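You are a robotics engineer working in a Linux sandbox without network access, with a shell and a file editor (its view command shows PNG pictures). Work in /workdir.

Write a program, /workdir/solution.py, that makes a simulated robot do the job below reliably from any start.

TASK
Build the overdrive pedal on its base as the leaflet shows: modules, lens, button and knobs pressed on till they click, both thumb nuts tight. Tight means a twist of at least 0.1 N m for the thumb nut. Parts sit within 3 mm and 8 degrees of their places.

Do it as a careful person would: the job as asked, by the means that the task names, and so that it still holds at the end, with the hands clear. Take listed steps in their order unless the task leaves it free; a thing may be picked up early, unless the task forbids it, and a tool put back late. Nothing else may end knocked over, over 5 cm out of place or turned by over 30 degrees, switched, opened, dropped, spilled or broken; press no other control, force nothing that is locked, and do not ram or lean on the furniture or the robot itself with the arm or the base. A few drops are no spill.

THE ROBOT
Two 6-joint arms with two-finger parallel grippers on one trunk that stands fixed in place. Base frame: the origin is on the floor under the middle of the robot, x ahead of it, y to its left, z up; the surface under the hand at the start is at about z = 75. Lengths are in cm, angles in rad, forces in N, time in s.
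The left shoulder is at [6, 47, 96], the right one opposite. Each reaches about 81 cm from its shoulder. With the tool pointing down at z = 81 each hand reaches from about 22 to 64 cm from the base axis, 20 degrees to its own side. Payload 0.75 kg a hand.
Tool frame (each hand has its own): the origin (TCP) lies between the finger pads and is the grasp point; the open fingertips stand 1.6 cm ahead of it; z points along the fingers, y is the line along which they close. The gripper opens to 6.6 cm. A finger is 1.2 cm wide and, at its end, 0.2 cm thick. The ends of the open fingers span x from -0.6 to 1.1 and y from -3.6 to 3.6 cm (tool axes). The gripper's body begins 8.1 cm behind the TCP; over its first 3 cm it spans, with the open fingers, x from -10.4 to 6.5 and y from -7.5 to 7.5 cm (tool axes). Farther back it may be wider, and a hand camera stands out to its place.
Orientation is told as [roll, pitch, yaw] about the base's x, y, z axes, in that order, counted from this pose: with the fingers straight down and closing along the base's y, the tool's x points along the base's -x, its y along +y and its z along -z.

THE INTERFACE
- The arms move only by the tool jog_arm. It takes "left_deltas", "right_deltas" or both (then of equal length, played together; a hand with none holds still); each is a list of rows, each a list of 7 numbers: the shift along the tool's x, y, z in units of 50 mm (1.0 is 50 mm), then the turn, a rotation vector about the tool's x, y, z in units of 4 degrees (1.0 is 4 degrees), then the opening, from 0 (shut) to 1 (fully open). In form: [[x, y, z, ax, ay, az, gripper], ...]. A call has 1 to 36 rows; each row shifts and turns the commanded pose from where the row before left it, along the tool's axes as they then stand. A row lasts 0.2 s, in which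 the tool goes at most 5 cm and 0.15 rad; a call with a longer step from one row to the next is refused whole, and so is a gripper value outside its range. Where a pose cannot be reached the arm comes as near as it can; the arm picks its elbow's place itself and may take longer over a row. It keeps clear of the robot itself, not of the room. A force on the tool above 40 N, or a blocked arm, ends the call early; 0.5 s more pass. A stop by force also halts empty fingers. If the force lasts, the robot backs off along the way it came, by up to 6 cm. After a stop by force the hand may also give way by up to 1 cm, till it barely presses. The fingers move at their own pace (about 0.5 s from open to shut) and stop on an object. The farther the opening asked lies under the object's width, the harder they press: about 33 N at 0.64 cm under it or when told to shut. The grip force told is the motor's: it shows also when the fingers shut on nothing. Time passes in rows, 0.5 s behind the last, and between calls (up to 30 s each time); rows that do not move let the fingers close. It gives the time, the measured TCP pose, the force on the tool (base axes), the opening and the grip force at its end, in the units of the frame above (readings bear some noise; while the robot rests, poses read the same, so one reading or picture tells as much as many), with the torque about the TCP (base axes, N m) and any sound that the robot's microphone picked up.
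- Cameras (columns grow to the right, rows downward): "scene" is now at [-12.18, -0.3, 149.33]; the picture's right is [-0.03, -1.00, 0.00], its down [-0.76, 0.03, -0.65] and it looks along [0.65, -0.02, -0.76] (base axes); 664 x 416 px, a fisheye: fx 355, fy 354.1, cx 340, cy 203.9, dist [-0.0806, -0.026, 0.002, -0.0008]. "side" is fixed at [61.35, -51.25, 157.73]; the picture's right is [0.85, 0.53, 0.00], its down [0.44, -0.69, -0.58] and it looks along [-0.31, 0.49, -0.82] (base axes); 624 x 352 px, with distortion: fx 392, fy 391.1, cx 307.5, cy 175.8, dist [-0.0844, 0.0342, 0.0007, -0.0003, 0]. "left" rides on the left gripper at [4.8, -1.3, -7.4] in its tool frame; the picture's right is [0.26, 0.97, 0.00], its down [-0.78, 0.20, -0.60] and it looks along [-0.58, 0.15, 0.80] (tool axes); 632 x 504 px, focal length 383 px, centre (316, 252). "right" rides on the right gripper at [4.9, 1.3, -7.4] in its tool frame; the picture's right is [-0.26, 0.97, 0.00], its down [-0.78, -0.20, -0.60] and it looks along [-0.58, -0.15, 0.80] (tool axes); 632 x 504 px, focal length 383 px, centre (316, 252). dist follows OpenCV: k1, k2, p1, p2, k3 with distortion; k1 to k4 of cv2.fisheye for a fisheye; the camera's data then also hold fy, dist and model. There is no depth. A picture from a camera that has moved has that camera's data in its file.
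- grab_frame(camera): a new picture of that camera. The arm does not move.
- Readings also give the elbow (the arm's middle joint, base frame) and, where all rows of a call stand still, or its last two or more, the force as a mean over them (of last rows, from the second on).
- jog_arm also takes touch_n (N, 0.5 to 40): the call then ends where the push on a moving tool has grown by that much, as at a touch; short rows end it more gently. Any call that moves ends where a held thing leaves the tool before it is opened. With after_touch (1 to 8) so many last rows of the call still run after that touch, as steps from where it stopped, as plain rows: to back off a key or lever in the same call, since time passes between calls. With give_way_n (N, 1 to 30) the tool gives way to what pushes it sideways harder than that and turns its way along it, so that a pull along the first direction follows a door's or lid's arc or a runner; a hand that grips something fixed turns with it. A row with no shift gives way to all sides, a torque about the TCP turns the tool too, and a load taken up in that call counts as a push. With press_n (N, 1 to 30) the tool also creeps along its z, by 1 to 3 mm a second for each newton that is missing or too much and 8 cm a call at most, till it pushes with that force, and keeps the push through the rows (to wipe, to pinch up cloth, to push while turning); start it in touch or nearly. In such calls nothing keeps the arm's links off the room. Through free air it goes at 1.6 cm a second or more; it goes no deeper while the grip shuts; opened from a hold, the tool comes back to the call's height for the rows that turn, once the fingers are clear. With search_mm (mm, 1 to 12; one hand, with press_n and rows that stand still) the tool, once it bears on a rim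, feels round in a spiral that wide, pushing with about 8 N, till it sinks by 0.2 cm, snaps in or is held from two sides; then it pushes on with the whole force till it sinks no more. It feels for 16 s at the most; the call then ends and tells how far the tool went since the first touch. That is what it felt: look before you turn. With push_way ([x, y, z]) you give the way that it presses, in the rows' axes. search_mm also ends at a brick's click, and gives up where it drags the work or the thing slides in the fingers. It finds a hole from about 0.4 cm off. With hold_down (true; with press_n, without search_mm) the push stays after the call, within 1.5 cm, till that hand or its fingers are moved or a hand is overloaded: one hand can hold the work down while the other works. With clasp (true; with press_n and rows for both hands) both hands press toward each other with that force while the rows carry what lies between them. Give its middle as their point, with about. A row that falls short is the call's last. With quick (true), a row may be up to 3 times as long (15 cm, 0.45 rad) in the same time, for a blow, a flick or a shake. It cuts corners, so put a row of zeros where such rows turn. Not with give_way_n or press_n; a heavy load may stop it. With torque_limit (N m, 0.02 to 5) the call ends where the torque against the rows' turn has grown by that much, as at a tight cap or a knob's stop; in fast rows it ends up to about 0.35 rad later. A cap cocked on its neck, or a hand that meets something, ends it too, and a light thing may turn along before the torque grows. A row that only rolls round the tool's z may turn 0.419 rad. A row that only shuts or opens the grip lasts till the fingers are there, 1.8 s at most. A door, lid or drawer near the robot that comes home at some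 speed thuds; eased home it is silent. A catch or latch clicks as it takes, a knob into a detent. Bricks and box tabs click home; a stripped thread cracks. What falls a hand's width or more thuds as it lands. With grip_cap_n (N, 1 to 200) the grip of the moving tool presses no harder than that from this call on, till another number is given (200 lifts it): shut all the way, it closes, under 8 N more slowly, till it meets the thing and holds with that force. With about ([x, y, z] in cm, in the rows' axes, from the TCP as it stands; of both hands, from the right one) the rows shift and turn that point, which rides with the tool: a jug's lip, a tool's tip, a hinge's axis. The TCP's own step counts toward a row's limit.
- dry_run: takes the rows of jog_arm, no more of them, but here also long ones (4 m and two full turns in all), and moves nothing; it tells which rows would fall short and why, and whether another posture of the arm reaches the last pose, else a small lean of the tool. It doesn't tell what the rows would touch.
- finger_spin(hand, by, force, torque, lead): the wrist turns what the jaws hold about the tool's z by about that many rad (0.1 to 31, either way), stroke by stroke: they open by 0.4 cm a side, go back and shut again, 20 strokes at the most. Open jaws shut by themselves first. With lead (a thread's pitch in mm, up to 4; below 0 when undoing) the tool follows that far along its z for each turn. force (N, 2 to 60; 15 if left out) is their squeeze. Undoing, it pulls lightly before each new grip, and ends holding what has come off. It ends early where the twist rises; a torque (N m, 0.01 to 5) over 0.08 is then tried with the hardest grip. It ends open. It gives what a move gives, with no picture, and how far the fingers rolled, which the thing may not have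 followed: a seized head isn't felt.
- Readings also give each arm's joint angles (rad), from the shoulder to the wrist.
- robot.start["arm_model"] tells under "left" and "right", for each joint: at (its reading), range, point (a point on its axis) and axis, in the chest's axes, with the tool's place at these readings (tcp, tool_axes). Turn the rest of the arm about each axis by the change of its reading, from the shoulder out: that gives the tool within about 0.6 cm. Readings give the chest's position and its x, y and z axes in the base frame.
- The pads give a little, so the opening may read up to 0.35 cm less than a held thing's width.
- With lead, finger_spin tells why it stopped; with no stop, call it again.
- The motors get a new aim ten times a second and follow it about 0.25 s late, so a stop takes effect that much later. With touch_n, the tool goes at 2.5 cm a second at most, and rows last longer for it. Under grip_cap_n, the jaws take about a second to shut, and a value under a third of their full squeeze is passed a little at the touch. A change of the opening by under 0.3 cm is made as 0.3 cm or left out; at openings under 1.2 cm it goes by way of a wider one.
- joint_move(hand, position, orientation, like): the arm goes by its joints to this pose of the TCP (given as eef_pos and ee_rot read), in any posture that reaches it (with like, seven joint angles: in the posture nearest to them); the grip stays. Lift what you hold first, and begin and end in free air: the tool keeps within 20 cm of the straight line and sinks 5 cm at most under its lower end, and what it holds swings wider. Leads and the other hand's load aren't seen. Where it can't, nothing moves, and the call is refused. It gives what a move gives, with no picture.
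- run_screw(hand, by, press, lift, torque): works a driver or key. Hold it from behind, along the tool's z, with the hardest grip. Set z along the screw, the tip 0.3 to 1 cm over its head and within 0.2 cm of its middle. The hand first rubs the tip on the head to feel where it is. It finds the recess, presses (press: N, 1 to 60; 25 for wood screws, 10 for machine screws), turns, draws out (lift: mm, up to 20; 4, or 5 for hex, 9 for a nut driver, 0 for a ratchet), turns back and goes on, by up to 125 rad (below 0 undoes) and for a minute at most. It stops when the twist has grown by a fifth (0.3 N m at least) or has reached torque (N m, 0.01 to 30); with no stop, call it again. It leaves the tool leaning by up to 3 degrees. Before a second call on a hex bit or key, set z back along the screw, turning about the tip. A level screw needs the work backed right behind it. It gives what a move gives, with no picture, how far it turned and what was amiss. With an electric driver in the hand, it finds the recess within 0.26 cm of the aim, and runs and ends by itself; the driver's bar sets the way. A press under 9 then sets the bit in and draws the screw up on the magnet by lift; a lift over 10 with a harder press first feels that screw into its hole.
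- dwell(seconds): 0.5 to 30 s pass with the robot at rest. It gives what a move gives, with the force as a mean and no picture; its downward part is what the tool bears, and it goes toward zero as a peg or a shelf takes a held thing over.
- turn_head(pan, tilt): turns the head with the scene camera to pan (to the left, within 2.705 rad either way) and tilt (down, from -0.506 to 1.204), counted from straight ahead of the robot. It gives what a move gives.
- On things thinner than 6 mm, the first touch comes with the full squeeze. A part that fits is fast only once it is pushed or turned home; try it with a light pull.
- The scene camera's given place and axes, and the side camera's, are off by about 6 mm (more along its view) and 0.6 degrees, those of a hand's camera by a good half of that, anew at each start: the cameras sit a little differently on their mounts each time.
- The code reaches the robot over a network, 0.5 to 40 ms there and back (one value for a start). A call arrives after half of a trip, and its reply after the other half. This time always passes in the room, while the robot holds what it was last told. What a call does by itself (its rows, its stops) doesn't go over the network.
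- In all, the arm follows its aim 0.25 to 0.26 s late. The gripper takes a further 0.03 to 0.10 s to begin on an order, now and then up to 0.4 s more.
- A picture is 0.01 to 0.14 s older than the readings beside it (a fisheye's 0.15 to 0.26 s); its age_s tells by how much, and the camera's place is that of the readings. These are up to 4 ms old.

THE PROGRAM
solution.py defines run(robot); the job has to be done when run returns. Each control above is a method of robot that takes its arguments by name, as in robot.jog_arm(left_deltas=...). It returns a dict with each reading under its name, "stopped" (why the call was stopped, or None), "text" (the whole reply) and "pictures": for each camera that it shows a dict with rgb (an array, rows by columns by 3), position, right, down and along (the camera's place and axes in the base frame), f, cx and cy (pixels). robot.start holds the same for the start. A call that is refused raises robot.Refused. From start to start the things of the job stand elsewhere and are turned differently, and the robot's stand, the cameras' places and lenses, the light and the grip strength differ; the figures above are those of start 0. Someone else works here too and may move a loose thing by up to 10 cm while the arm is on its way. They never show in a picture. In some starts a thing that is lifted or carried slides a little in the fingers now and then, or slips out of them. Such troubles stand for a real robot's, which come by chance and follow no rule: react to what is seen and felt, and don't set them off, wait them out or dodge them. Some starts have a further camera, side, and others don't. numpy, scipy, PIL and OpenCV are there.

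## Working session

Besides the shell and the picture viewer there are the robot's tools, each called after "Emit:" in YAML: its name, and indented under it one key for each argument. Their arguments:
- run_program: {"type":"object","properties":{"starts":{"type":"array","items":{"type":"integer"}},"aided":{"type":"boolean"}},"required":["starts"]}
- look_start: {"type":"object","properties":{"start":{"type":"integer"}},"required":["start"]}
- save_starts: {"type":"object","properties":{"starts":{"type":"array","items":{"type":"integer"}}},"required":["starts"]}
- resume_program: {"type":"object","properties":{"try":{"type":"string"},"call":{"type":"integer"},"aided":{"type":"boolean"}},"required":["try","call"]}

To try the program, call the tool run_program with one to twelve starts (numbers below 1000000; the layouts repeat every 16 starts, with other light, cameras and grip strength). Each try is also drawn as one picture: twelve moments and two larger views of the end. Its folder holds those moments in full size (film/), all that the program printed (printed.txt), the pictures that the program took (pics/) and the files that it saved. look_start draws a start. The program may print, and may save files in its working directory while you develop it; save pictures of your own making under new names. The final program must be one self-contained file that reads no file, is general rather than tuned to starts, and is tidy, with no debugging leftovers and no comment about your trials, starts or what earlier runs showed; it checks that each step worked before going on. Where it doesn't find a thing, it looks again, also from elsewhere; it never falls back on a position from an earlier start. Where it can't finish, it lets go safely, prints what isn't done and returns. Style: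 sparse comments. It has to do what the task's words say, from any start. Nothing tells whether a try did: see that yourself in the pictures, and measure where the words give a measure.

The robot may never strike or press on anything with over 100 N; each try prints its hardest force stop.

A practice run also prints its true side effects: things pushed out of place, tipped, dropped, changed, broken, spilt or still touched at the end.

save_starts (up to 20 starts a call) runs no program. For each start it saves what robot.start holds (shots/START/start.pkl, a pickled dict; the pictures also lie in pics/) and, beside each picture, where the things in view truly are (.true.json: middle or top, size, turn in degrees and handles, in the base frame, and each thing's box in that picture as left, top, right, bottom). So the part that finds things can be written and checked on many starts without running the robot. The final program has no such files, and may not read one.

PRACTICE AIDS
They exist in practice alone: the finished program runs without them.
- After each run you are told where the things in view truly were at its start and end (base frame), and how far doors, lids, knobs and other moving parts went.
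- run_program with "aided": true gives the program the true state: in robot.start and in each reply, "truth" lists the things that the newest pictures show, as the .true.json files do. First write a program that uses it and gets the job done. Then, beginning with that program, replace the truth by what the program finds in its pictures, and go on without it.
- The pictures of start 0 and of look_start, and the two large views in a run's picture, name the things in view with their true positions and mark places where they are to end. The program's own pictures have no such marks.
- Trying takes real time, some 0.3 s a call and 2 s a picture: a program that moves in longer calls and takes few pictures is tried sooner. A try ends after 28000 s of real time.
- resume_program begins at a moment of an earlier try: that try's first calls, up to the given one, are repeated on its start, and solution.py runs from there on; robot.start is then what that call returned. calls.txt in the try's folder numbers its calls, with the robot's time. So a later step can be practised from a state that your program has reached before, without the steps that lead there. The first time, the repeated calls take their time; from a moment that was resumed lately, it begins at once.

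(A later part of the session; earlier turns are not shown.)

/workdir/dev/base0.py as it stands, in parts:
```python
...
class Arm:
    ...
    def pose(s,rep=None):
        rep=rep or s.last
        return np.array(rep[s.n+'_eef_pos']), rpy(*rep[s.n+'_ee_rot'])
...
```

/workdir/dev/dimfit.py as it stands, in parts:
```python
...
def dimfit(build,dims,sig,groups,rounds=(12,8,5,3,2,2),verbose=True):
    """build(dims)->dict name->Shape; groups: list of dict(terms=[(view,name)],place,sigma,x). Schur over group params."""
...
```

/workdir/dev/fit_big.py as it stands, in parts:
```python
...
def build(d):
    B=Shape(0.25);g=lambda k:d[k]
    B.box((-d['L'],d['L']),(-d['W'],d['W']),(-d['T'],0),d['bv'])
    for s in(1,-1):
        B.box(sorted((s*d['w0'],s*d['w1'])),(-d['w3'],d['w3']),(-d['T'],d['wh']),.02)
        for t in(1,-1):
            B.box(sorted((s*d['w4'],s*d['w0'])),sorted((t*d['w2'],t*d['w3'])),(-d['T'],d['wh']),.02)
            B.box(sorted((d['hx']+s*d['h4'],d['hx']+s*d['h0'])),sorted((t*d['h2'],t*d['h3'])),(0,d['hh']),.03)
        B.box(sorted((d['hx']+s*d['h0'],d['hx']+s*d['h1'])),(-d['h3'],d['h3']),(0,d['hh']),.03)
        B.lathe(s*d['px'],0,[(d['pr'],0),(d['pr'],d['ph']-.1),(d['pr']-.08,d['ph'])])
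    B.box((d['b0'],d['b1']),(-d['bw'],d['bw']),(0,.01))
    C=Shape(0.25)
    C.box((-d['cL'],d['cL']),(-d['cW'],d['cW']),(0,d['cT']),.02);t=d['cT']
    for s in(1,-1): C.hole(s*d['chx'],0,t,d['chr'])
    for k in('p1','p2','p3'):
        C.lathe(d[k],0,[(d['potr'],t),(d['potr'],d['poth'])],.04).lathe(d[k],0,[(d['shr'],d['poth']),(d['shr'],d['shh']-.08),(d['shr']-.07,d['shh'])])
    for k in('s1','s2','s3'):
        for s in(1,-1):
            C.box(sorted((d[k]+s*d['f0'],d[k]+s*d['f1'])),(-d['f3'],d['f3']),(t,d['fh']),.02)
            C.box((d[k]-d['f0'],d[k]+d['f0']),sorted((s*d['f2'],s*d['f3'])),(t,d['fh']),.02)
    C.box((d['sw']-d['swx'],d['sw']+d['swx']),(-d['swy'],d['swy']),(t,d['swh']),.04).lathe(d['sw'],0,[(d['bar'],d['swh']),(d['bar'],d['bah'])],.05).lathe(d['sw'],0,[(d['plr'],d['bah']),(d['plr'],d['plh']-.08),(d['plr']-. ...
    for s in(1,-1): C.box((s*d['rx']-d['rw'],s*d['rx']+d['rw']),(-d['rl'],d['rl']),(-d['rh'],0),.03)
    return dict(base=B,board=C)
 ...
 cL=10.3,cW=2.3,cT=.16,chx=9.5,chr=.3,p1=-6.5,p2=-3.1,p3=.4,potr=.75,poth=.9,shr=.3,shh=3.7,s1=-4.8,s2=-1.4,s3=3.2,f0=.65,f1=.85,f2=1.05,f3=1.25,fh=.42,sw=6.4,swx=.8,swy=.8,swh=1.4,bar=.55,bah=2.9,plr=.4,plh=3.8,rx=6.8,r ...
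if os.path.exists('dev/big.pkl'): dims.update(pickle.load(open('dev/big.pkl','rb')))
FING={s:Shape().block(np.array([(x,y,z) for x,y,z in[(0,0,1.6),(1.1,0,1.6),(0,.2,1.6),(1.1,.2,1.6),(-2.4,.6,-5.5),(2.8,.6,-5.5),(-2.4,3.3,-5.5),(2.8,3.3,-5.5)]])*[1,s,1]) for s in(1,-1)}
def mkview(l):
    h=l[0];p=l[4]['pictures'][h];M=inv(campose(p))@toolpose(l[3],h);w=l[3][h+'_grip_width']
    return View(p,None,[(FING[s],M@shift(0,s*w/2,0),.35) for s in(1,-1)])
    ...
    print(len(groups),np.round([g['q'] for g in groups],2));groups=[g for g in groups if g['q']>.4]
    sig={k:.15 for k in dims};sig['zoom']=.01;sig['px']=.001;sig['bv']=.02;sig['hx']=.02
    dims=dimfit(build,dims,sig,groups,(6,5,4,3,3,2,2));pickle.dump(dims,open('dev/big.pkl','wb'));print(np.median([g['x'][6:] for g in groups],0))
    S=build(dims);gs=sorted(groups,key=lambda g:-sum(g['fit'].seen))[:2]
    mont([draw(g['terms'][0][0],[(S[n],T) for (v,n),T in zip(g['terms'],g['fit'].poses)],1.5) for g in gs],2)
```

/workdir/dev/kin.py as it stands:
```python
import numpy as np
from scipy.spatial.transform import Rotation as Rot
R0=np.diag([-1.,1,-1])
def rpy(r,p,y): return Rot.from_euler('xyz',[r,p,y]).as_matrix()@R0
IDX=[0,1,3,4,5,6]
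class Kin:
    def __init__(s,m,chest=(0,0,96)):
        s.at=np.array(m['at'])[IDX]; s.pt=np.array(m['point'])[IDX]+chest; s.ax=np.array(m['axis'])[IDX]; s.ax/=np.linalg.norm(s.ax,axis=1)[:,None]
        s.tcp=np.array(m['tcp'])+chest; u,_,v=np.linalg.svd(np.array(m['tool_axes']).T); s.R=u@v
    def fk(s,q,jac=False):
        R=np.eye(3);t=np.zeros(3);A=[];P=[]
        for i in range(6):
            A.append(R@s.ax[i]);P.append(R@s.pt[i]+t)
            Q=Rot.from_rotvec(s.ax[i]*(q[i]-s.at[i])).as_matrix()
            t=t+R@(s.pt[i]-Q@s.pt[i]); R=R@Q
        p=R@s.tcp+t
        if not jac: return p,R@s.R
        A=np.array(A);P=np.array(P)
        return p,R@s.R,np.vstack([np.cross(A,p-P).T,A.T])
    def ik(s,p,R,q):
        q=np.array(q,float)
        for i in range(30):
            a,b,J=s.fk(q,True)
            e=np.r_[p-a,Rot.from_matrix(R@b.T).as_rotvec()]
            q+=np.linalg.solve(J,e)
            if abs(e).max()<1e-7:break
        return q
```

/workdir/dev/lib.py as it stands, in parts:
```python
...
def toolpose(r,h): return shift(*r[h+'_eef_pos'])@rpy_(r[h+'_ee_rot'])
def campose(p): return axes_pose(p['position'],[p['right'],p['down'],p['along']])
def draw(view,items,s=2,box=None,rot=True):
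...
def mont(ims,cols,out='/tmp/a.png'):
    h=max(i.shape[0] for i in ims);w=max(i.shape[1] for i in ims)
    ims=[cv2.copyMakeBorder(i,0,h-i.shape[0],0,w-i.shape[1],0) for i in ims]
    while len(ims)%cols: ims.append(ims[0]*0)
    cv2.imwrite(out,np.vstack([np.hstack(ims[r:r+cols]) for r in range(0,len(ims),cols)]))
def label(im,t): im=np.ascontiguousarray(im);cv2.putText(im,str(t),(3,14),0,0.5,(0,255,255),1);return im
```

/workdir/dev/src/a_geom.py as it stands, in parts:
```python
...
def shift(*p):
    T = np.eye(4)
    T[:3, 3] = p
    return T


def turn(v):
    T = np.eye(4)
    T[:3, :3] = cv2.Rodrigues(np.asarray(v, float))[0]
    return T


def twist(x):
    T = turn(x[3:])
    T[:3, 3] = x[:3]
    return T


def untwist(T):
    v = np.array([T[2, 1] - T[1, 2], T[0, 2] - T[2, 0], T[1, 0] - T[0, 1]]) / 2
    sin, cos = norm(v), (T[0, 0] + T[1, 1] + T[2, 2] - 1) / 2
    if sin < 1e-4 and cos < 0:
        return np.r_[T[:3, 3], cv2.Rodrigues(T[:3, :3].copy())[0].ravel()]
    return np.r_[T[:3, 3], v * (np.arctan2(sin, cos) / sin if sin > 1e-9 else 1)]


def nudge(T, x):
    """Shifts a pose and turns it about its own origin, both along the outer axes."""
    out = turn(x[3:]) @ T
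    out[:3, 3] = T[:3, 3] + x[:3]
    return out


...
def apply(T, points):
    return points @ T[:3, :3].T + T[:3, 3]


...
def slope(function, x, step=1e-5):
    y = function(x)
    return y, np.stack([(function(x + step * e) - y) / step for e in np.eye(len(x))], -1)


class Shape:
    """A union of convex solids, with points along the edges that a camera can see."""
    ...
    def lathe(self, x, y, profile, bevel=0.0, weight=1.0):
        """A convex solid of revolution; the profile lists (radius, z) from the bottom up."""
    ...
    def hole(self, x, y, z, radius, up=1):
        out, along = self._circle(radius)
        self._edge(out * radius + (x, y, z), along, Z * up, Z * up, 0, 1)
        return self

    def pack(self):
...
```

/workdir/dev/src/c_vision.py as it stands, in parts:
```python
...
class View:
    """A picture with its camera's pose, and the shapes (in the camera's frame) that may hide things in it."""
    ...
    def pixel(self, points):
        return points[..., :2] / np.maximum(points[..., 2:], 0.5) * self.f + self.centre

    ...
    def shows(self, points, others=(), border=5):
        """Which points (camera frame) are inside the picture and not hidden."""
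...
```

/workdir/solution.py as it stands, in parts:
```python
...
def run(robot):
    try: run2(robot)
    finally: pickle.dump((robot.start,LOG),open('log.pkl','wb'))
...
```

View /tmp/a.png

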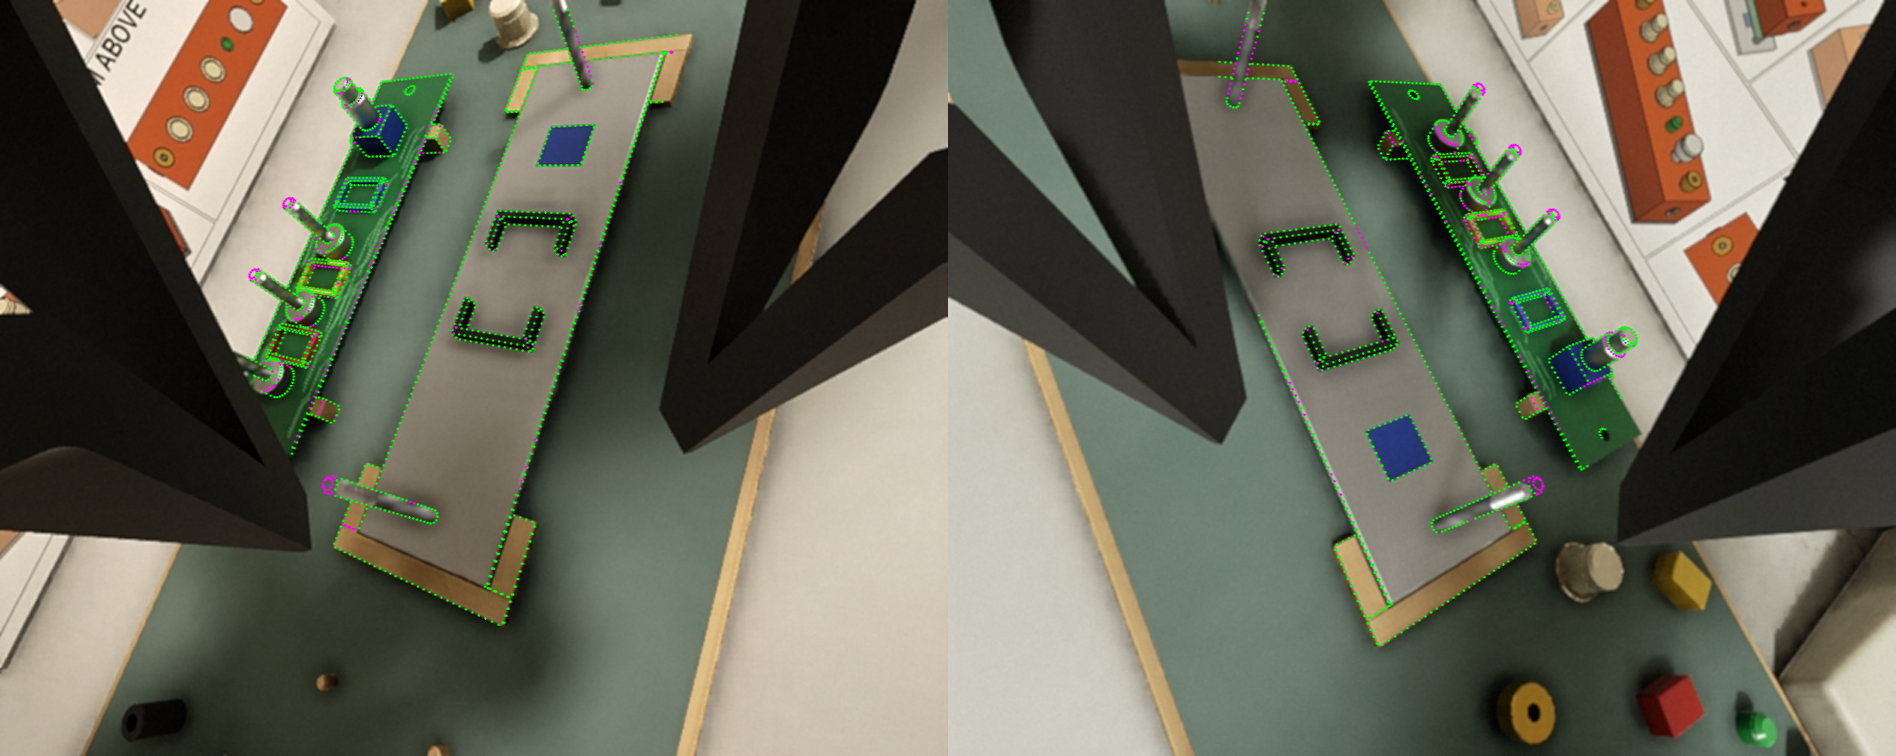

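```bash
cd /workdir && sed -i '1i import os\nos.environ["OMP_NUM_THREADS"]=os.environ["OPENBLAS_NUM_THREADS"]="1"' dev/lib.py && python - <<'E'
import pickle
d=pickle.load(open('dev/big.pkl','rb'));d.update(T=.4,ph=5.4,shh=3.4,bv=.09,L=11,W=2.9,w0=11.05,w2=2.95,cT=.16,plh=3.8,wb=-.4);pickle.dump(d,open('dev/big.pkl','wb'))
p='dev/fit_big.py';s=open(p).read()
s=s.replace("(-d['T'],d['wh'])","(d['wb'],d['wh'])").replace("sig['hx']=.02","sig['hx']=.02;[sig.pop(k) for k in('T','L','W','w0','w2','cT')]").replace("(6,5,4,3,3,2,2)","(4,3,3,2,2)")
s=s.replace("    S=build(dims);gs=","    pickle.dump([(g['run'],g['i'],inv(g['fit'].poses[0])) for g in groups],open('dev/poses.pkl','wb'))\n    S=build(dims);gs=").replace(",i=i)",",i=i,run=run)")
open(p,'w').write(s)
E
time python dev/fit_big.py | tail -3; cat > /tmp/z.py <<'E'
import pickle,cv2,numpy as np,sys
sys.path.insert(0,'dev')
from lib import *
st,log=pickle.load(open('runs/009_start0/log.pkl','rb'));ims=[]
for t in st['truth']:
    if t['size'][0]>4: continue
    best=[]
    for i,l in enumerate(log):
        p=l[4]['pictures'][l[0]];v=View(p,campose(p));c=apply(inv(v.pose),np.array(t['centre']));u=v.pixel(c)
        if 3<c[2]<14 and 200<u[0]<430 and 60<u[1]<330: best.append((c[2],i,u,l))
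    if best:
        z,i,u,l=min(best,key=lambda b:b[0]);r=int(383*2.2/z);im=cv2.copyMakeBorder(l[4]['pictures'][l[0]]['rgb'][...,::-1],200,200,200,200,0)[int(u[1])+200-r:int(u[1])+200+r,int(u[0])+200-r:int(u[0])+200+r]
        ims.append(label(cv2.rotate(cv2.resize(im,(460,460),interpolation=cv2.INTER_CUBIC),cv2.ROTATE_180),f"{i} {t['name']} {z:.0f}"))
mont(ims,4)
E
python /tmp/z.py
```

```text
2 support 0.79 step 0.015
bv=0.224 w1=11.870 w3=3.763 w4=8.516 wh=-0.116 hx=-0.001 h0=2.508 h1=2.797 h2=1.393 h3=1.676 h4=1.221 hh=0.531 px=9.505 pr=0.243 ph=5.359 b0=5.419 b1=7.412 bw=1.001 cL=10.293 cW=2.269 chx=9.515 chr=0.276 p1=-6.416 p2=-3.012 p3=0.393 potr=0.813 poth=0.938 shr=0.278 shh=3.369 s1=-4.717 s2=-1.306 s3=3.205 f0=0.639 f1=0.840 f2=1.052 f3=1.244 fh=0.480 sw=6.409 swx=0.898 swy=0.890 swh=1.524 bar=0.566 bah=2.985 plr=0.430 plh=3.761 rx=7.010 rw=0.399 rl=2.787 rh=1.013 zoom=0.998 wb=-0.358
[-0.01  -0.009 -0.03  -0.   ]
real	1m2.224s
user	1m1.536s
sys	0m0.561s
```

View /tmp/a.png

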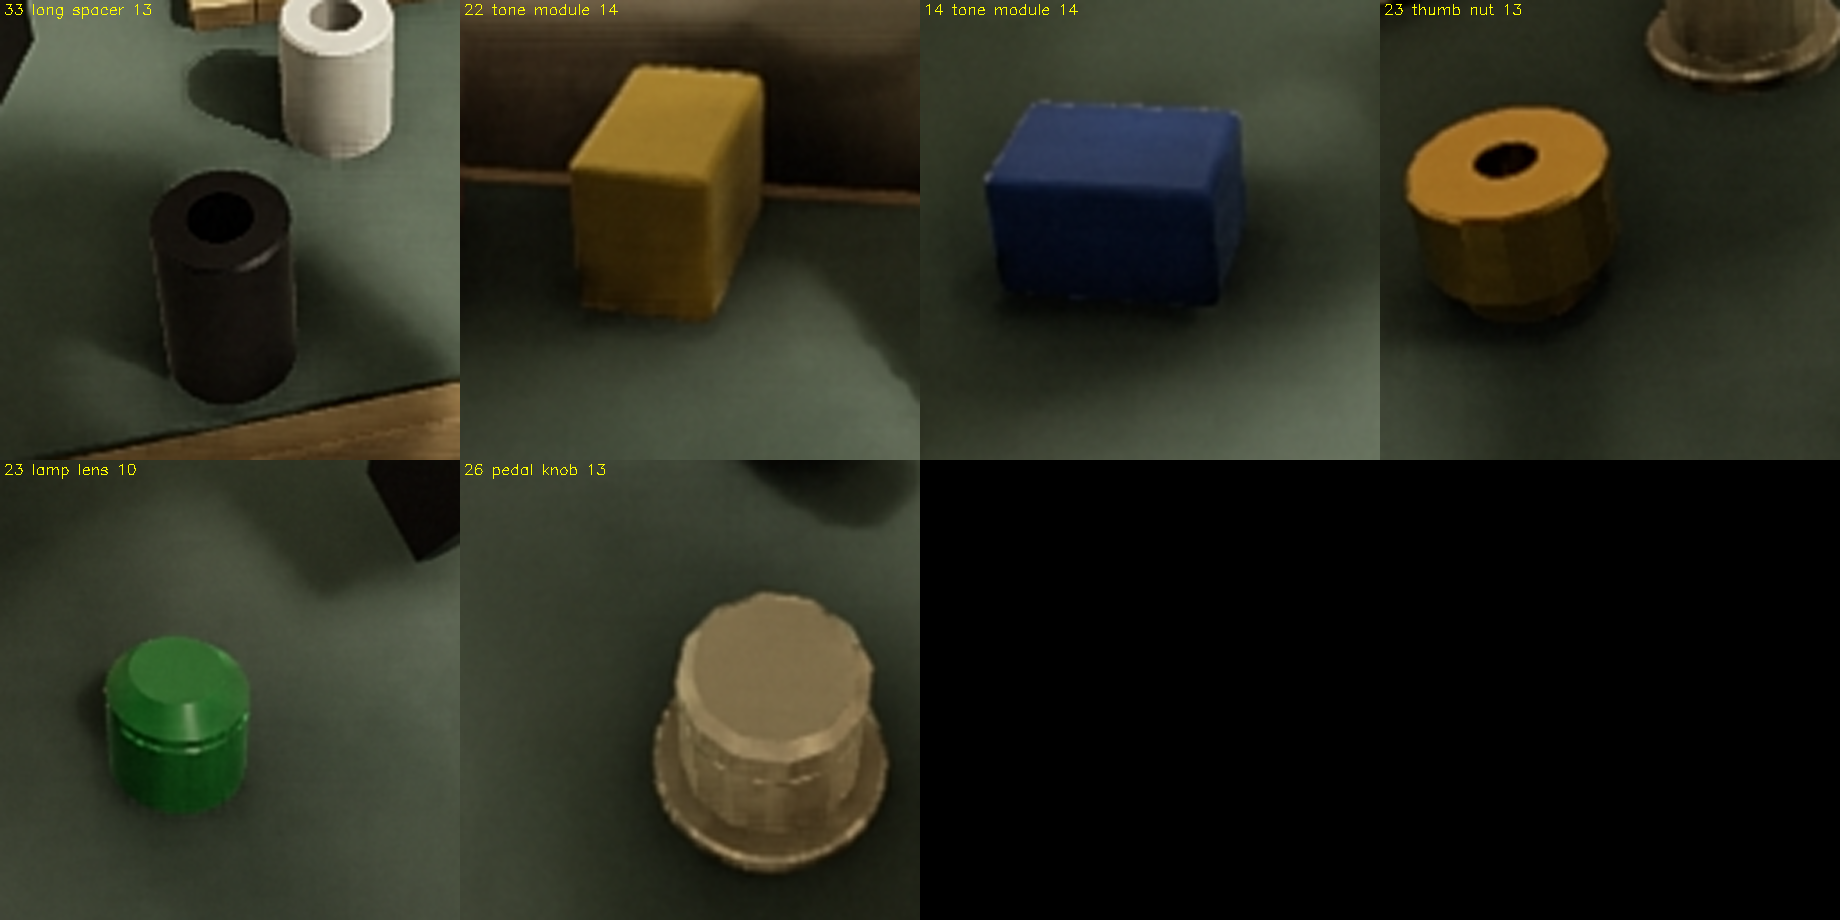

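```bash
cd /workdir && cat > dev/fit_small.py <<'E'
from fit_big import *
def build(d):
    S={}
    S['long spacer']=Shape(.1).lathe(0,0,[(d['lr'],0),(d['lr'],d['lh'])],.03).hole(0,0,d['lh'],d['lb'])
    S['short spacer']=Shape(.1).lathe(0,0,[(d['sr'],0),(d['sr'],d['sh'])],.03).hole(0,0,d['sh'],d['sb'])
    S['thumb nut']=Shape(.1).lathe(0,0,[(d['nn'],0),(d['nn'],d['nz'])]).lathe(0,0,[(d['nr'],d['nz']),(d['nr'],d['nh'])],.03).hole(0,0,d['nh'],d['nb'])
    S['lamp lens']=Shape(.1).lathe(0,0,[(d['er'],0),(d['er'],d['ez']),(d['et'],d['eh'])])
    S['foot button']=Shape(.1).lathe(0,0,[(d['br'],0),(d['br'],d['bz']),(d['bt'],d['bh'])])
    S['pedal knob']=Shape(.1).lathe(0,0,[(d['ks'],0),(d['ks'],d['kz'])],.05).lathe(0,0,[(d['kr'],d['kz']),(d['kr'],d['kc']),(d['kt'],d['kh'])])
    S['tone module']=Shape(.1).box((-d['mx'],d['mx']),(-d['my'],d['my']),(-d['mz'],d['mz']),d['mb'])
    S['block battery']=B=Shape(.15).box((d['t0'],d['t1']),(-d['ty'],d['ty']),(0,d['th']),d['tb'])
    S['pedal cover']=C=Shape(.2).box((-d['cx'],d['cx']),(-d['cy'],d['cy']),(0,d['ch']),d['cb']).lathe(d['pin'],0,[(d['pinr'],d['ch']),(d['pinr'],d['pinh'])],.03)
    for x,r in((-9.5,'r1'),(9.5,'r1'),(-6.4,'r2'),(-3,'r2'),(.4,'r2'),(6.4,'r3')): C.hole(x,0,d['ch'],d[r])
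    return S
dims=dict(lr=.6,lh=1.9,lb=.29,sr=.6,sh=1.6,sb=.29,nn=.55,nz=.4,nr=.83,nh=1.3,nb=.26,er=.6,ez=.85,et=.42,eh=1.1,br=1.15,bz=1.0,bt=1.0,bh=1.2,ks=1.08,kz=.2,kr=.8,kc=1.65,kt=.72,kh=1.8,mx=.6,my=1,mz=.7,mb=.08,t0=-2.4,t1=2.1,ty=1.3,th=1.7,tb=.12,cx=11,cy=2.9,ch=3.9,cb=.03,pin=3.2,pinr=.2,pinh=4.5,r1=.3,r2=.35,r3=.62)
poses=pickle.load(open('dev/poses.pkl','rb'));groups=[];S=build(dims)
for run in('runs/004_start0','runs/004_start2'):
    st,log=pickle.load(open(run+'/log.pkl','rb'));c=[t for t in st['truth'] if 'board' in t['name']][0]['centre'];Tb=shift(c[0]-9.3,c[1],76.32)@turn(-Z*90*DEG)
    V=[]
    for r,i,C in poses:
        if r==run: v=mkview(log[i]);v.pose=Tb@C;V.append(v)
    for t in st['truth']:
        n=t['name']
        if n not in S or t['foot_top_z'][0]<75.8: continue
        T=shift(*t['centre'][:2],75.9)@turn(Z*t['yaw']*DEG)
        if n=='tone module': T=shift(*t['centre'])@turn(Z*t['yaw']*DEG)@turn(Y*t['tilt']*DEG);T[2,3]=75.9+(.6 if t['tilt'] else .7)
        vs=[]
        for v in V:
            q=apply(inv(v.pose),T[:3,3][None])
            if q[0,2]<(40 if 'cover' in n else 30) and v.shows(q,border=25)[0]: vs.append(v)
        vs=sorted(vs,key=lambda v:norm(v.pose[:3,3]-T[:3,3]))[:10]
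        if len(vs)<2: continue
        def place(x,vs=vs,T=T): return [inv(v.pose)@nudge(T,np.r_[x[0]+x[3+2*i],x[1]+x[4+2*i],0,0,0,x[2]]) for i,v in enumerate(vs)]
        g=dict(terms=[(v,n) for v in vs],place=place,sigma=[.2,.2,.03]+[.03]*2*len(vs),n=n);F=Fit([(v,S[n]) for v in vs],place,g['sigma'],(6,4));g['x']=F.x
        print(n,len(vs),F.x[:3],np.round(np.mean(F.support),2),end=' | ')
        if np.mean(F.support)>.3: groups.append(g)
dims=dimfit(build,dims,{k:.03 if k in('mb','tb','cb') else .15 for k in dims},groups,(4,3,3,2,2,2))
S=build(dims);ims=[];done=set()
for g in groups:
    if g['n'] in done: continue
    done.add(g['n']);v=g['terms'][0][0];T=g['fit'].poses[0];s=S[g['n']].pack();c=apply(T,s.middle);u=v.pixel(c);r=s.radius*1.2*383/c[2]
    ims.append(draw(v,[(s,T)],min(8,180/r),(*(u-r),*(u+r)))[:360,:360])
mont(ims,5)
E
time python dev/fit_small.py
```

```text
long spacer 7 [-0.039 -0.052 -0.   ] 0.84 | short spacer 10 [-0.025 -0.033 -0.   ] 0.83 | pedal cover 3 [ 0.003 -0.035 -0.001] 0.85 | tone module 4 [-0.014 -0.102  0.05 ] 0.76 | tone module 4 [ 0.036 -0.15  -0.003] 0.74 | thumb nut 10 [-0.091 -0.051  0.   ] 0.78 | thumb nut 5 [ 0.038 -0.148  0.   ] 0.84 | pedal knob 10 [ 0.002 -0.084 -0.012] 0.64 | pedal knob 10 [-0.014 -0.091 -0.   ] 0.63 | long spacer 3 [-0.073  0.097  0.   ] 0.82 | short spacer 6 [-0.14  -0.027  0.   ] 0.65 | short spacer 2 [-0.041  0.061  0.   ] 0.71 | tone module 10 [-0.046 -0.064  0.006] 0.76 | tone module 8 [-0.027 -0.106  0.008] 0.75 | thumb nut 10 [-0.097 -0.041  0.   ] 0.77 | lamp lens 2 [ 0.032 -0.144 -0.   ] 0.78 | pedal knob 10 [-0.012 -0.061 -0.   ] 0.63 | 4 support 0.742 step 0.121
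3 support 0.783 step 0.031
3 support 0.799 step 0.02
2 support 0.806 step 0.008
2 support 0.808 step 0.015
2 support 0.808 step 0.01
lr=0.598 lh=1.859 lb=0.279 sr=0.626 sh=1.539 sb=0.269 nn=0.686 nz=0.248(±0.01) nr=0.845 nh=1.141(±0.01) nb=0.258 er=0.602 ez=0.829(±0.03) et=0.410(±0.02) eh=1.061(±0.03) br=1.150(±0.15) bz=1.000(±0.15) bt=1.000(±0.15) bh=1.200(±0.15) ks=1.124 kz=0.150 kr=0.854 kc=1.538 kt=0.741 kh=1.686 mx=0.594 my=0.996 mz=0.720 mb=0.076(±0.01) t0=-2.400(±0.15) t1=2.100(±0.15) ty=1.300(±0.15) th=1.700(±0.15) tb=0.120(±0.03) cx=11.012(±0.03) cy=2.916(±0.01) ch=3.897(±0.02) cb=0.024(±0.03) pin=3.320(±0.06) pinr=0.219(±0.03) pinh=4.438(±0.05) r1=0.284(±0.03) r2=0.371(±0.04) r3=0.647(±0.02)
real	0m12.305s
user	0m11.884s
sys	0m0.455s
```

View /tmp/a.png

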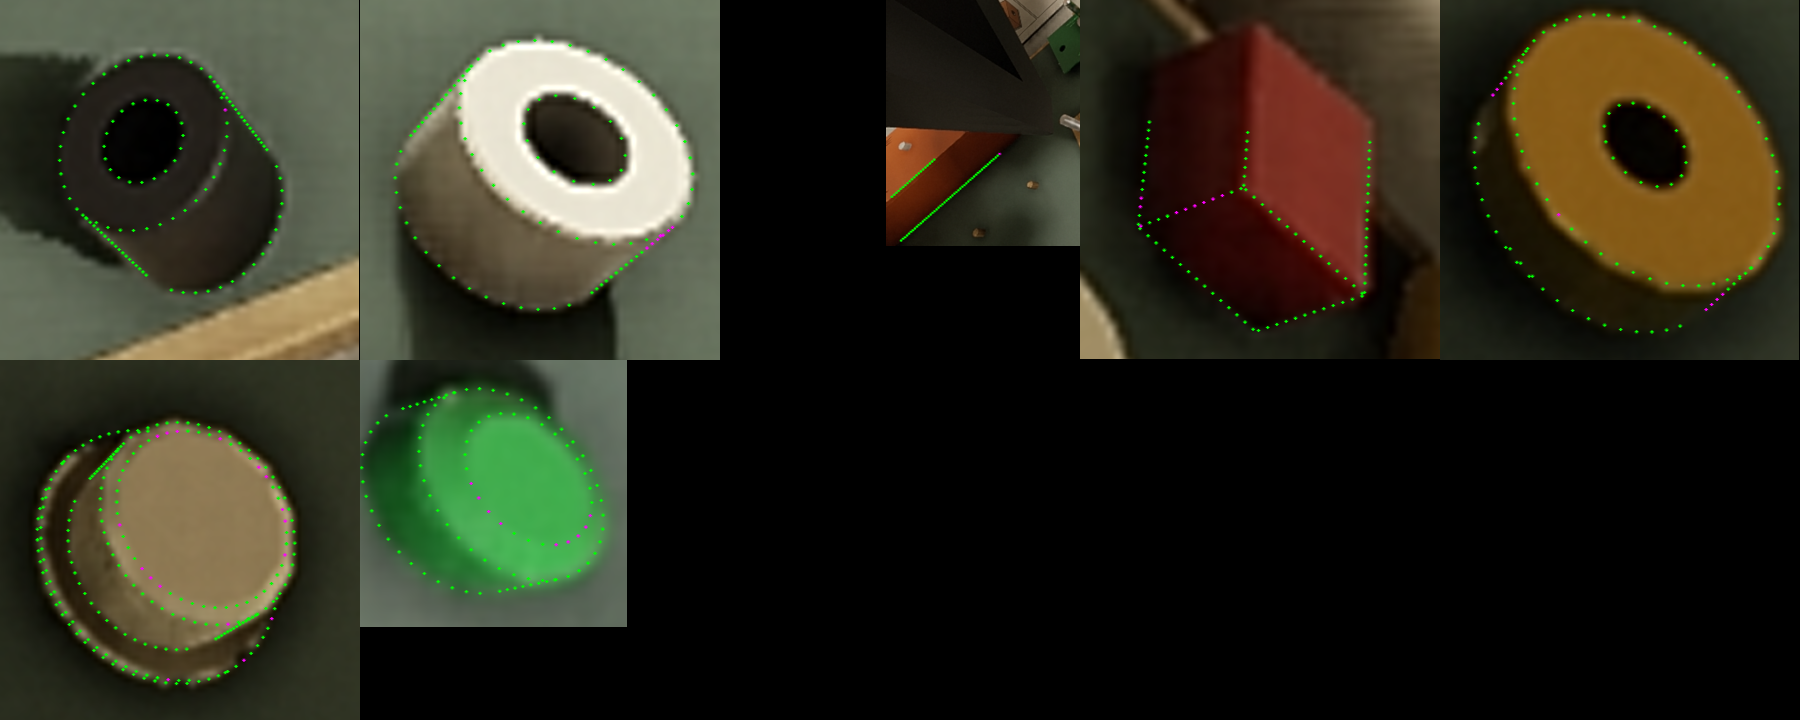

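```bash
cd /workdir
cat > dev/kfit2.py <<'E'
from lib import *
from kin import Kin,IDX,rpy
from scipy.optimize import least_squares
poses=pickle.load(open('dev/poses.pkl','rb'))
for run in('runs/004_start0','runs/004_start2'):
  st,log=pickle.load(open(run+'/log.pkl','rb'));c=[t for t in st['truth'] if 'board' in t['name']][0]['centre'];Tb=shift(c[0]-9.3,c[1],76.33)@turn(-Z*90*DEG)
  for h in('left','right'):
    K=Kin(st['arm_model'][h],st['chest position']);Dt=[];M=twist(np.mean([untwist(inv(toolpose(l[3],h))@campose(l[4]['pictures'][h])) for l in log if l[0]==h],0))
    def fk(q): a,b=K.fk(q);T=shift(*a);T[:3,:3]=b;return T
    for r,i,C in poses:
        if r!=run or log[i][0]!=h: continue
        rd=log[i][3];q=K.ik(np.array(rd[h+'_eef_pos']),rpy(*rd[h+'_ee_rot']),np.array(rd[h+'_joint angles'])[IDX]);qp=np.array(log[i-1][3][h+'_joint angles'])[IDX]
        a,b,J=K.fk(q,True);lev=lambda p:(J[:3]+np.cross(J[3:].T,p-a).T)[2]/30
        el=np.array(rd[h+'_elbow']);t2=np.zeros(6);t2[1]=lev(el)[1]
        Dt.append((q,np.sign(q-qp),C,lev(a-b[:,2]*10-b[:,0]*1.5),t2,lev(a-b[:,2]*20),np.clip((log[i][2]-q)/[.006,.015,.01,.004,.003,.006],-2,2)))
    for name,use in(('off',[]),('grav',[3]),('grav+lash',[3,1]),('+elb',[3,1,4]),('+wr',[3,1,4,5]),('+lag',[3,1,4,6]),('+scale',[3,1,4,0])):
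        def f(x):
            r=[]
            for d in Dt:
                dq=x[:6]+sum(x[12+6*k:18+6*k]*(d[u] if u else d[0]-[0,.5,1.2,0,1.5,0]) for k,u in enumerate(use));T=fk(d[0]+dq)@nudge(M,x[6:12])
                P=inv(d[2])@np.array([0,0,0,1.]);P=np.array([0,0,np.clip(P[2],10,30),1]);A=Tb@d[2]
                r.append(np.r_[(A@P-T@P)[:3]/.05,gap(T,A)[3:]/.002])
            return np.r_[np.concatenate(r),x[:6]/.06,x[6:9]/.3,x[9:12]/.006,x[12:]/.02]
        o=least_squares(f,np.zeros(12+6*len(use)),loss='soft_l1');r=o.fun[:6*len(Dt)].reshape(-1,6)*[.5,.5,.5,.115,.115,.115]
        print(run[-6:],h,name,len(Dt),r.std(0).round(2),*(np.degrees(o.x[12:]).round(2).reshape(-1,6) if name in('+elb','+scale') else []),*((np.degrees(o.x[:6]).round(1),o.x[6:9].round(2)) if name=='grav+lash' else ()))
E
time python dev/kfit2.py
```

```text
Traceback (most recent call last):
  File "/workdir/dev/kfit2.py", line 15, in <module>
    Dt.append((q,np.sign(q-qp),C,lev(a-b[:,2]*10-b[:,0]*1.5),t2,lev(a-b[:,2]*20),np.clip((log[i][2]-q)/[.006,.015,.01,.004,.003,.006],-2,2)))
                                                                                          ~~~~~~~~~^~
ValueError: operands could not be broadcast together with shapes (3,3) (6,) 

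real	0m0.675s
user	0m0.525s
sys	0m0.082s
```

```bash
cd /workdir && sed -i "s/,np.clip((log\[i\]\[2\]-q)\/\[.006,.015,.01,.004,.003,.006\],-2,2)))/))/; s/,('+lag',\[3,1,4,6\])//" dev/kfit2.py && time python dev/kfit2.py
```

```text
start0 left off 25 [1.36 0.97 1.01 0.18 0.42 0.54]
start0 left grav 25 [1.39 0.88 0.92 0.18 0.42 0.54]
start0 left grav+lash 25 [1.47 1.02 0.94 0.14 0.4  0.26] [ 1.1  2.1 -3.2 -3.6  0.7 -4.1] [-0.11  0.29 -0.04]
start0 left +elb 25 [1.46 1.01 0.92 0.14 0.4  0.26] [-0.    0.16 -2.18 -0.1   0.48 -0.06] [-0.04  0.02 -0.01  0.04 -0.08 -0.45] [0.   0.71 0.   0.   0.   0.  ]
start0 left +wr 25 [1.45 1.01 0.92 0.14 0.4  0.26]
start0 left +scale 25 [1.4  0.99 0.91 0.15 0.38 0.25] [-0.   -0.09 -1.77  0.4   0.2   0.37] [-0.03  0.02 -0.02  0.07 -0.12 -0.42] [-0.    0.08 -0.    0.   -0.   -0.  ] [-0.42 -0.74 -0.09 -1.32  0.15 -0.09]
start0 right off 25 [0.83 1.05 0.92 0.2  0.33 0.47]
start0 right grav 25 [0.81 1.08 0.85 0.22 0.33 0.45]
start0 right grav+lash 25 [0.9  0.88 0.91 0.17 0.36 0.27] [-0.4  0.4 -2.2 -0.3  2.9 -1.1] [-0.51  0.04  0.48]
start0 right +elb 25 [0.91 0.87 0.83 0.17 0.36 0.27] [-0.   -1.31  0.13 -0.56  0.31 -0.1 ] [-0.06  0.02  0.1  -0.01  0.01 -0.4 ] [0.   1.29 0.   0.   0.   0.  ]
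start0 right +wr 25 [0.91 0.87 0.82 0.17 0.36 0.27]
start0 right +scale 25 [0.88 0.84 0.79 0.16 0.31 0.28] [ 0.   -1.5   0.15  2.86  0.47  0.38] [-0.07  0.02  0.08  0.05  0.   -0.48] [0.   0.08 0.   0.   0.   0.  ] [ 0.6  -0.75  0.18 -2.   -0.15  0.22]
start2 left off 17 [1.52 1.14 1.13 0.19 0.2  0.47]
start2 left grav 17 [1.43 1.05 1.08 0.18 0.19 0.38]
start2 left grav+lash 17 [1.11 1.09 1.08 0.19 0.18 0.29] [-0.4  0.3 -0.8  0.6 -1.   3.4] [-0.04  0.13  0.1 ]
start2 left +elb 17 [1.11 1.09 1.06 0.19 0.19 0.29] [-0.   -0.43 -1.56  2.15  2.19  0.44] [-0.09 -0.06 -0.03  0.08 -0.05 -0.32] [0.   0.69 0.   0.   0.   0.  ]
start2 left +wr 17 [1.06 1.07 1.04 0.2  0.19 0.29]
start2 left +scale 17 [1.01 1.1  1.05 0.22 0.18 0.28] [ 0.   -0.51 -1.03  1.27  0.33  0.53] [-0.1  -0.05 -0.03  0.07 -0.08 -0.35] [ 0.    0.48 -0.    0.   -0.    0.  ] [-0.76 -0.27  0.09  0.01  0.55 -0.07]
start2 right off 29 [1.   1.35 1.21 0.27 0.26 0.38]
start2 right grav 29 [0.91 1.18 1.02 0.27 0.27 0.33]
start2 right grav+lash 29 [0.9  0.95 0.99 0.21 0.28 0.24] [-0.3  1.  -3.6 -0.1  1.   3.1] [-0.08  0.24 -0.09]
start2 right +elb 29 [0.94 0.9  0.98 0.2  0.28 0.24] [-0.   -1.19 -1.38  4.7  -0.15  0.22] [-0.05 -0.04 -0.07  0.05 -0.14 -0.24] [0.  1.8 0.  0.  0.  0. ]
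start2 right +wr 29 [0.94 0.9  0.98 0.2  0.28 0.24]
start2 right +scale 29 [0.95 0.92 0.99 0.21 0.28 0.23] [ 0.   -1.2  -1.17  1.99 -0.56 -0.03] [-0.04 -0.03 -0.06  0.05 -0.14 -0.2 ] [ 0.    0.87 -0.    0.   -0.    0.  ] [-0.24 -0.58  0.15  0.13  0.24 -0.13]
real	0m40.741s
user	0m40.396s
sys	0m0.091s
```

```bash
cd /workdir && cat > dev/kfit3.py <<'E'
from lib import *
from kin import Kin,IDX,rpy
from scipy.optimize import least_squares
poses=pickle.load(open('dev/poses.pkl','rb'));sets=[]
for run in('runs/004_start0','runs/004_start2'):
  st,log=pickle.load(open(run+'/log.pkl','rb'));c=[t for t in st['truth'] if 'board' in t['name']][0]['centre'];Tb=shift(c[0]-9.3,c[1],76.33)@turn(-Z*90*DEG)
  for h in('left','right'):
    K=Kin(st['arm_model'][h],st['chest position']);Dt=[];M=twist(np.mean([untwist(inv(toolpose(l[3],h))@campose(l[4]['pictures'][h])) for l in log if l[0]==h],0))
    def fk(q): a,b=K.fk(q);T=shift(*a);T[:3,:3]=b;return T
    for r,i,C in poses:
        if r!=run or log[i][0]!=h: continue
        rd=log[i][3];q=K.ik(np.array(rd[h+'_eef_pos']),rpy(*rd[h+'_ee_rot']),np.array(rd[h+'_joint angles'])[IDX]);qp=np.array(log[i-1][3][h+'_joint angles'])[IDX]
        Dt.append((q,np.sign(q-qp),Tb@C,np.clip((inv(C))[2,3],10,30),i))
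    def err(x,d):
        T=fk(d[0]+x[:6])@nudge(M,x[6:12]);P=np.array([0,0,d[3],1]);return np.r_[(d[2]@P-T@P)[:3]/.07,gap(T,d[2])[3:]/.003]
    x=least_squares(lambda x:np.r_[np.concatenate([err(x,d) for d in Dt]),x[:6]/.06,x[6:9]/.3,x[9:]/.006],np.zeros(12),loss='soft_l1').x
    F={};e=[]
    for d in Dt:
        q=d[0];e0,J=slope(lambda y:-err(y,d),x);e.append(-e0);a,b,Jk=K.fk(q,True);lev=lambda p:(Jk[:3]+np.cross(Jk[3:].T,p-a).T)[2]/30
        g=lev(a-b[:,2]*10-b[:,0]*1.5);add=lambda k,v:F.setdefault(k,[]).append(v);P=(d[2]@[0,0,d[3],1])[:3]
        for j in range(12): add(f'x{j}',J[:,j]*(.05 if j<6 else .3 if j<9 else .006))
        R=np.eye(3)
        for j in range(6):
            add(f'g{j}',J[:,j]*g[j]*.02);add(f'lash{j}',J[:,j]*d[1][j]*.005);add(f'gs{j}',J[:,j]*np.tanh(g[j]*30)*.005)
            for k in(1,2,3,4,6): add(f'h{k}_{j}',np.c_[J[:,j]*np.sin(k*q[j]),J[:,j]*np.cos(k*q[j])]*.01)
            add(f'lt{j}',np.r_[R/.07,0*R]*.2);O=a-np.linalg.lstsq(np.cross(np.eye(3),Jk[3:,j]),Jk[:3,j],rcond=None)[0]*0
            add(f'lr{j}',np.r_[np.cross(R.T,P-a).T/.07,R/.003]*.01);R=R@turn(K.ax[j]*(q[j]-K.at[j]))[:3,:3]
        add('depth',np.r_[d[2][:3,2]*d[3]/.07,0,0,0]*.01);add('time',J[:,:6]*(d[4]%36)/30*.005)
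    sets.append((np.concatenate(e),{k:np.concatenate(v).reshape(len(e)*6,-1) for k,v in F.items()}))
def cost(keys,show=False):
    tot=0
    for e,F in sets:
        A=np.hstack([F[k] for k in keys]);w=np.ones(len(e))
        for _ in range(4):
            H=A.T*w@A+np.eye(A.shape[1]);x=np.linalg.solve(H,A.T*w@e);r=e-A@x;w=1/(1+r*r/6)
        tot+=6*np.log1p(r*r/6).sum()+x@x+np.linalg.slogdet(H)[1]
        if show: print('   ',(r.reshape(-1,6).std(0)*[.7,.7,.7,.17,.17,.17]).round(2),x[-F[keys[-1]].shape[1]:].round(2))
    return tot
keys=[f'x{j}' for j in range(12)]
for it in range(8):
    c=sorted((cost(keys+[k]),k) for k in sets[0][1] if k not in keys);print(round(cost(keys)),[(round(a),b) for a,b in c[:5]]);keys.append(c[0][1]);cost(keys,it in(2,3,4,7))
E
time python dev/kfit3.py
```

```text
1502 [(1371, 'lash5'), (1421, 'lr0'), (1422, 'lr1'), (1428, 'lr3'), (1434, 'lr2')]
1371 [(1270, 'lr1'), (1271, 'lr0'), (1286, 'lr2'), (1292, 'lr3'), (1295, 'lr4')]
1270 [(1248, 'gs3'), (1250, 'lr0'), (1253, 'lt0'), (1256, 'gs4'), (1256, 'g3')]
    [1.34 1.23 1.08 0.15 0.39 0.26] [-0.03]
    [0.81 1.16 0.9  0.2  0.24 0.25] [0.17]
    [0.99 1.08 1.1  0.16 0.16 0.26] [0.41]
    [0.82 1.22 1.16 0.26 0.24 0.22] [1.22]
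1248 [(1236, 'lt0'), (1237, 'gs4'), (1240, 'h1_1'), (1240, 'lt1'), (1240, 'h2_3')]
    [1.24 1.19 1.09 0.15 0.4  0.27] [-0.9  -1.36 -1.03]
    [0.81 1.15 0.81 0.2  0.24 0.25] [1.5  0.86 0.15]
    [0.97 1.08 1.08 0.16 0.16 0.26] [-0.89 -0.46 -0.32]
    [0.81 1.2  1.11 0.26 0.23 0.23] [ 0.95  0.52 -1.07]
1236 [(1227, 'g2'), (1228, 'h2_3'), (1229, 'h1_3'), (1229, 'gs4'), (1230, 'h3_3')]
    [1.29 1.12 1.02 0.14 0.4  0.27] [-1.12]
    [0.8  1.16 0.77 0.2  0.24 0.25] [-0.44]
    [0.97 1.08 1.08 0.16 0.16 0.26] [-0.02]
    [0.8  1.17 1.   0.25 0.24 0.22] [-1.28]
1227 [(1219, 'h2_3'), (1220, 'h1_3'), (1221, 'h3_3'), (1221, 'lash4'), (1223, 'h4_3')]
1219 [(1211, 'lash4'), (1216, 'h1_1'), (1216, 'gs4'), (1217, 'lr4'), (1218, 'lr0')]
1211 [(1209, 'lr4'), (1209, 'lr0'), (1210, 'lr2'), (1210, 'lr3'), (1211, 'g0')]
    [1.21 1.13 1.01 0.12 0.37 0.25] [-0.1  -0.06 -0.49]
    [0.89 1.06 0.73 0.18 0.2  0.25] [-0.14 -0.68  0.57]
    [0.87 1.05 1.06 0.14 0.16 0.26] [ 0.48 -1.04  0.89]
    [0.77 0.99 0.98 0.21 0.24 0.22] [-0.76 -0.76 -0.87]
real	0m3.272s
user	0m3.088s
sys	0m0.131s
```

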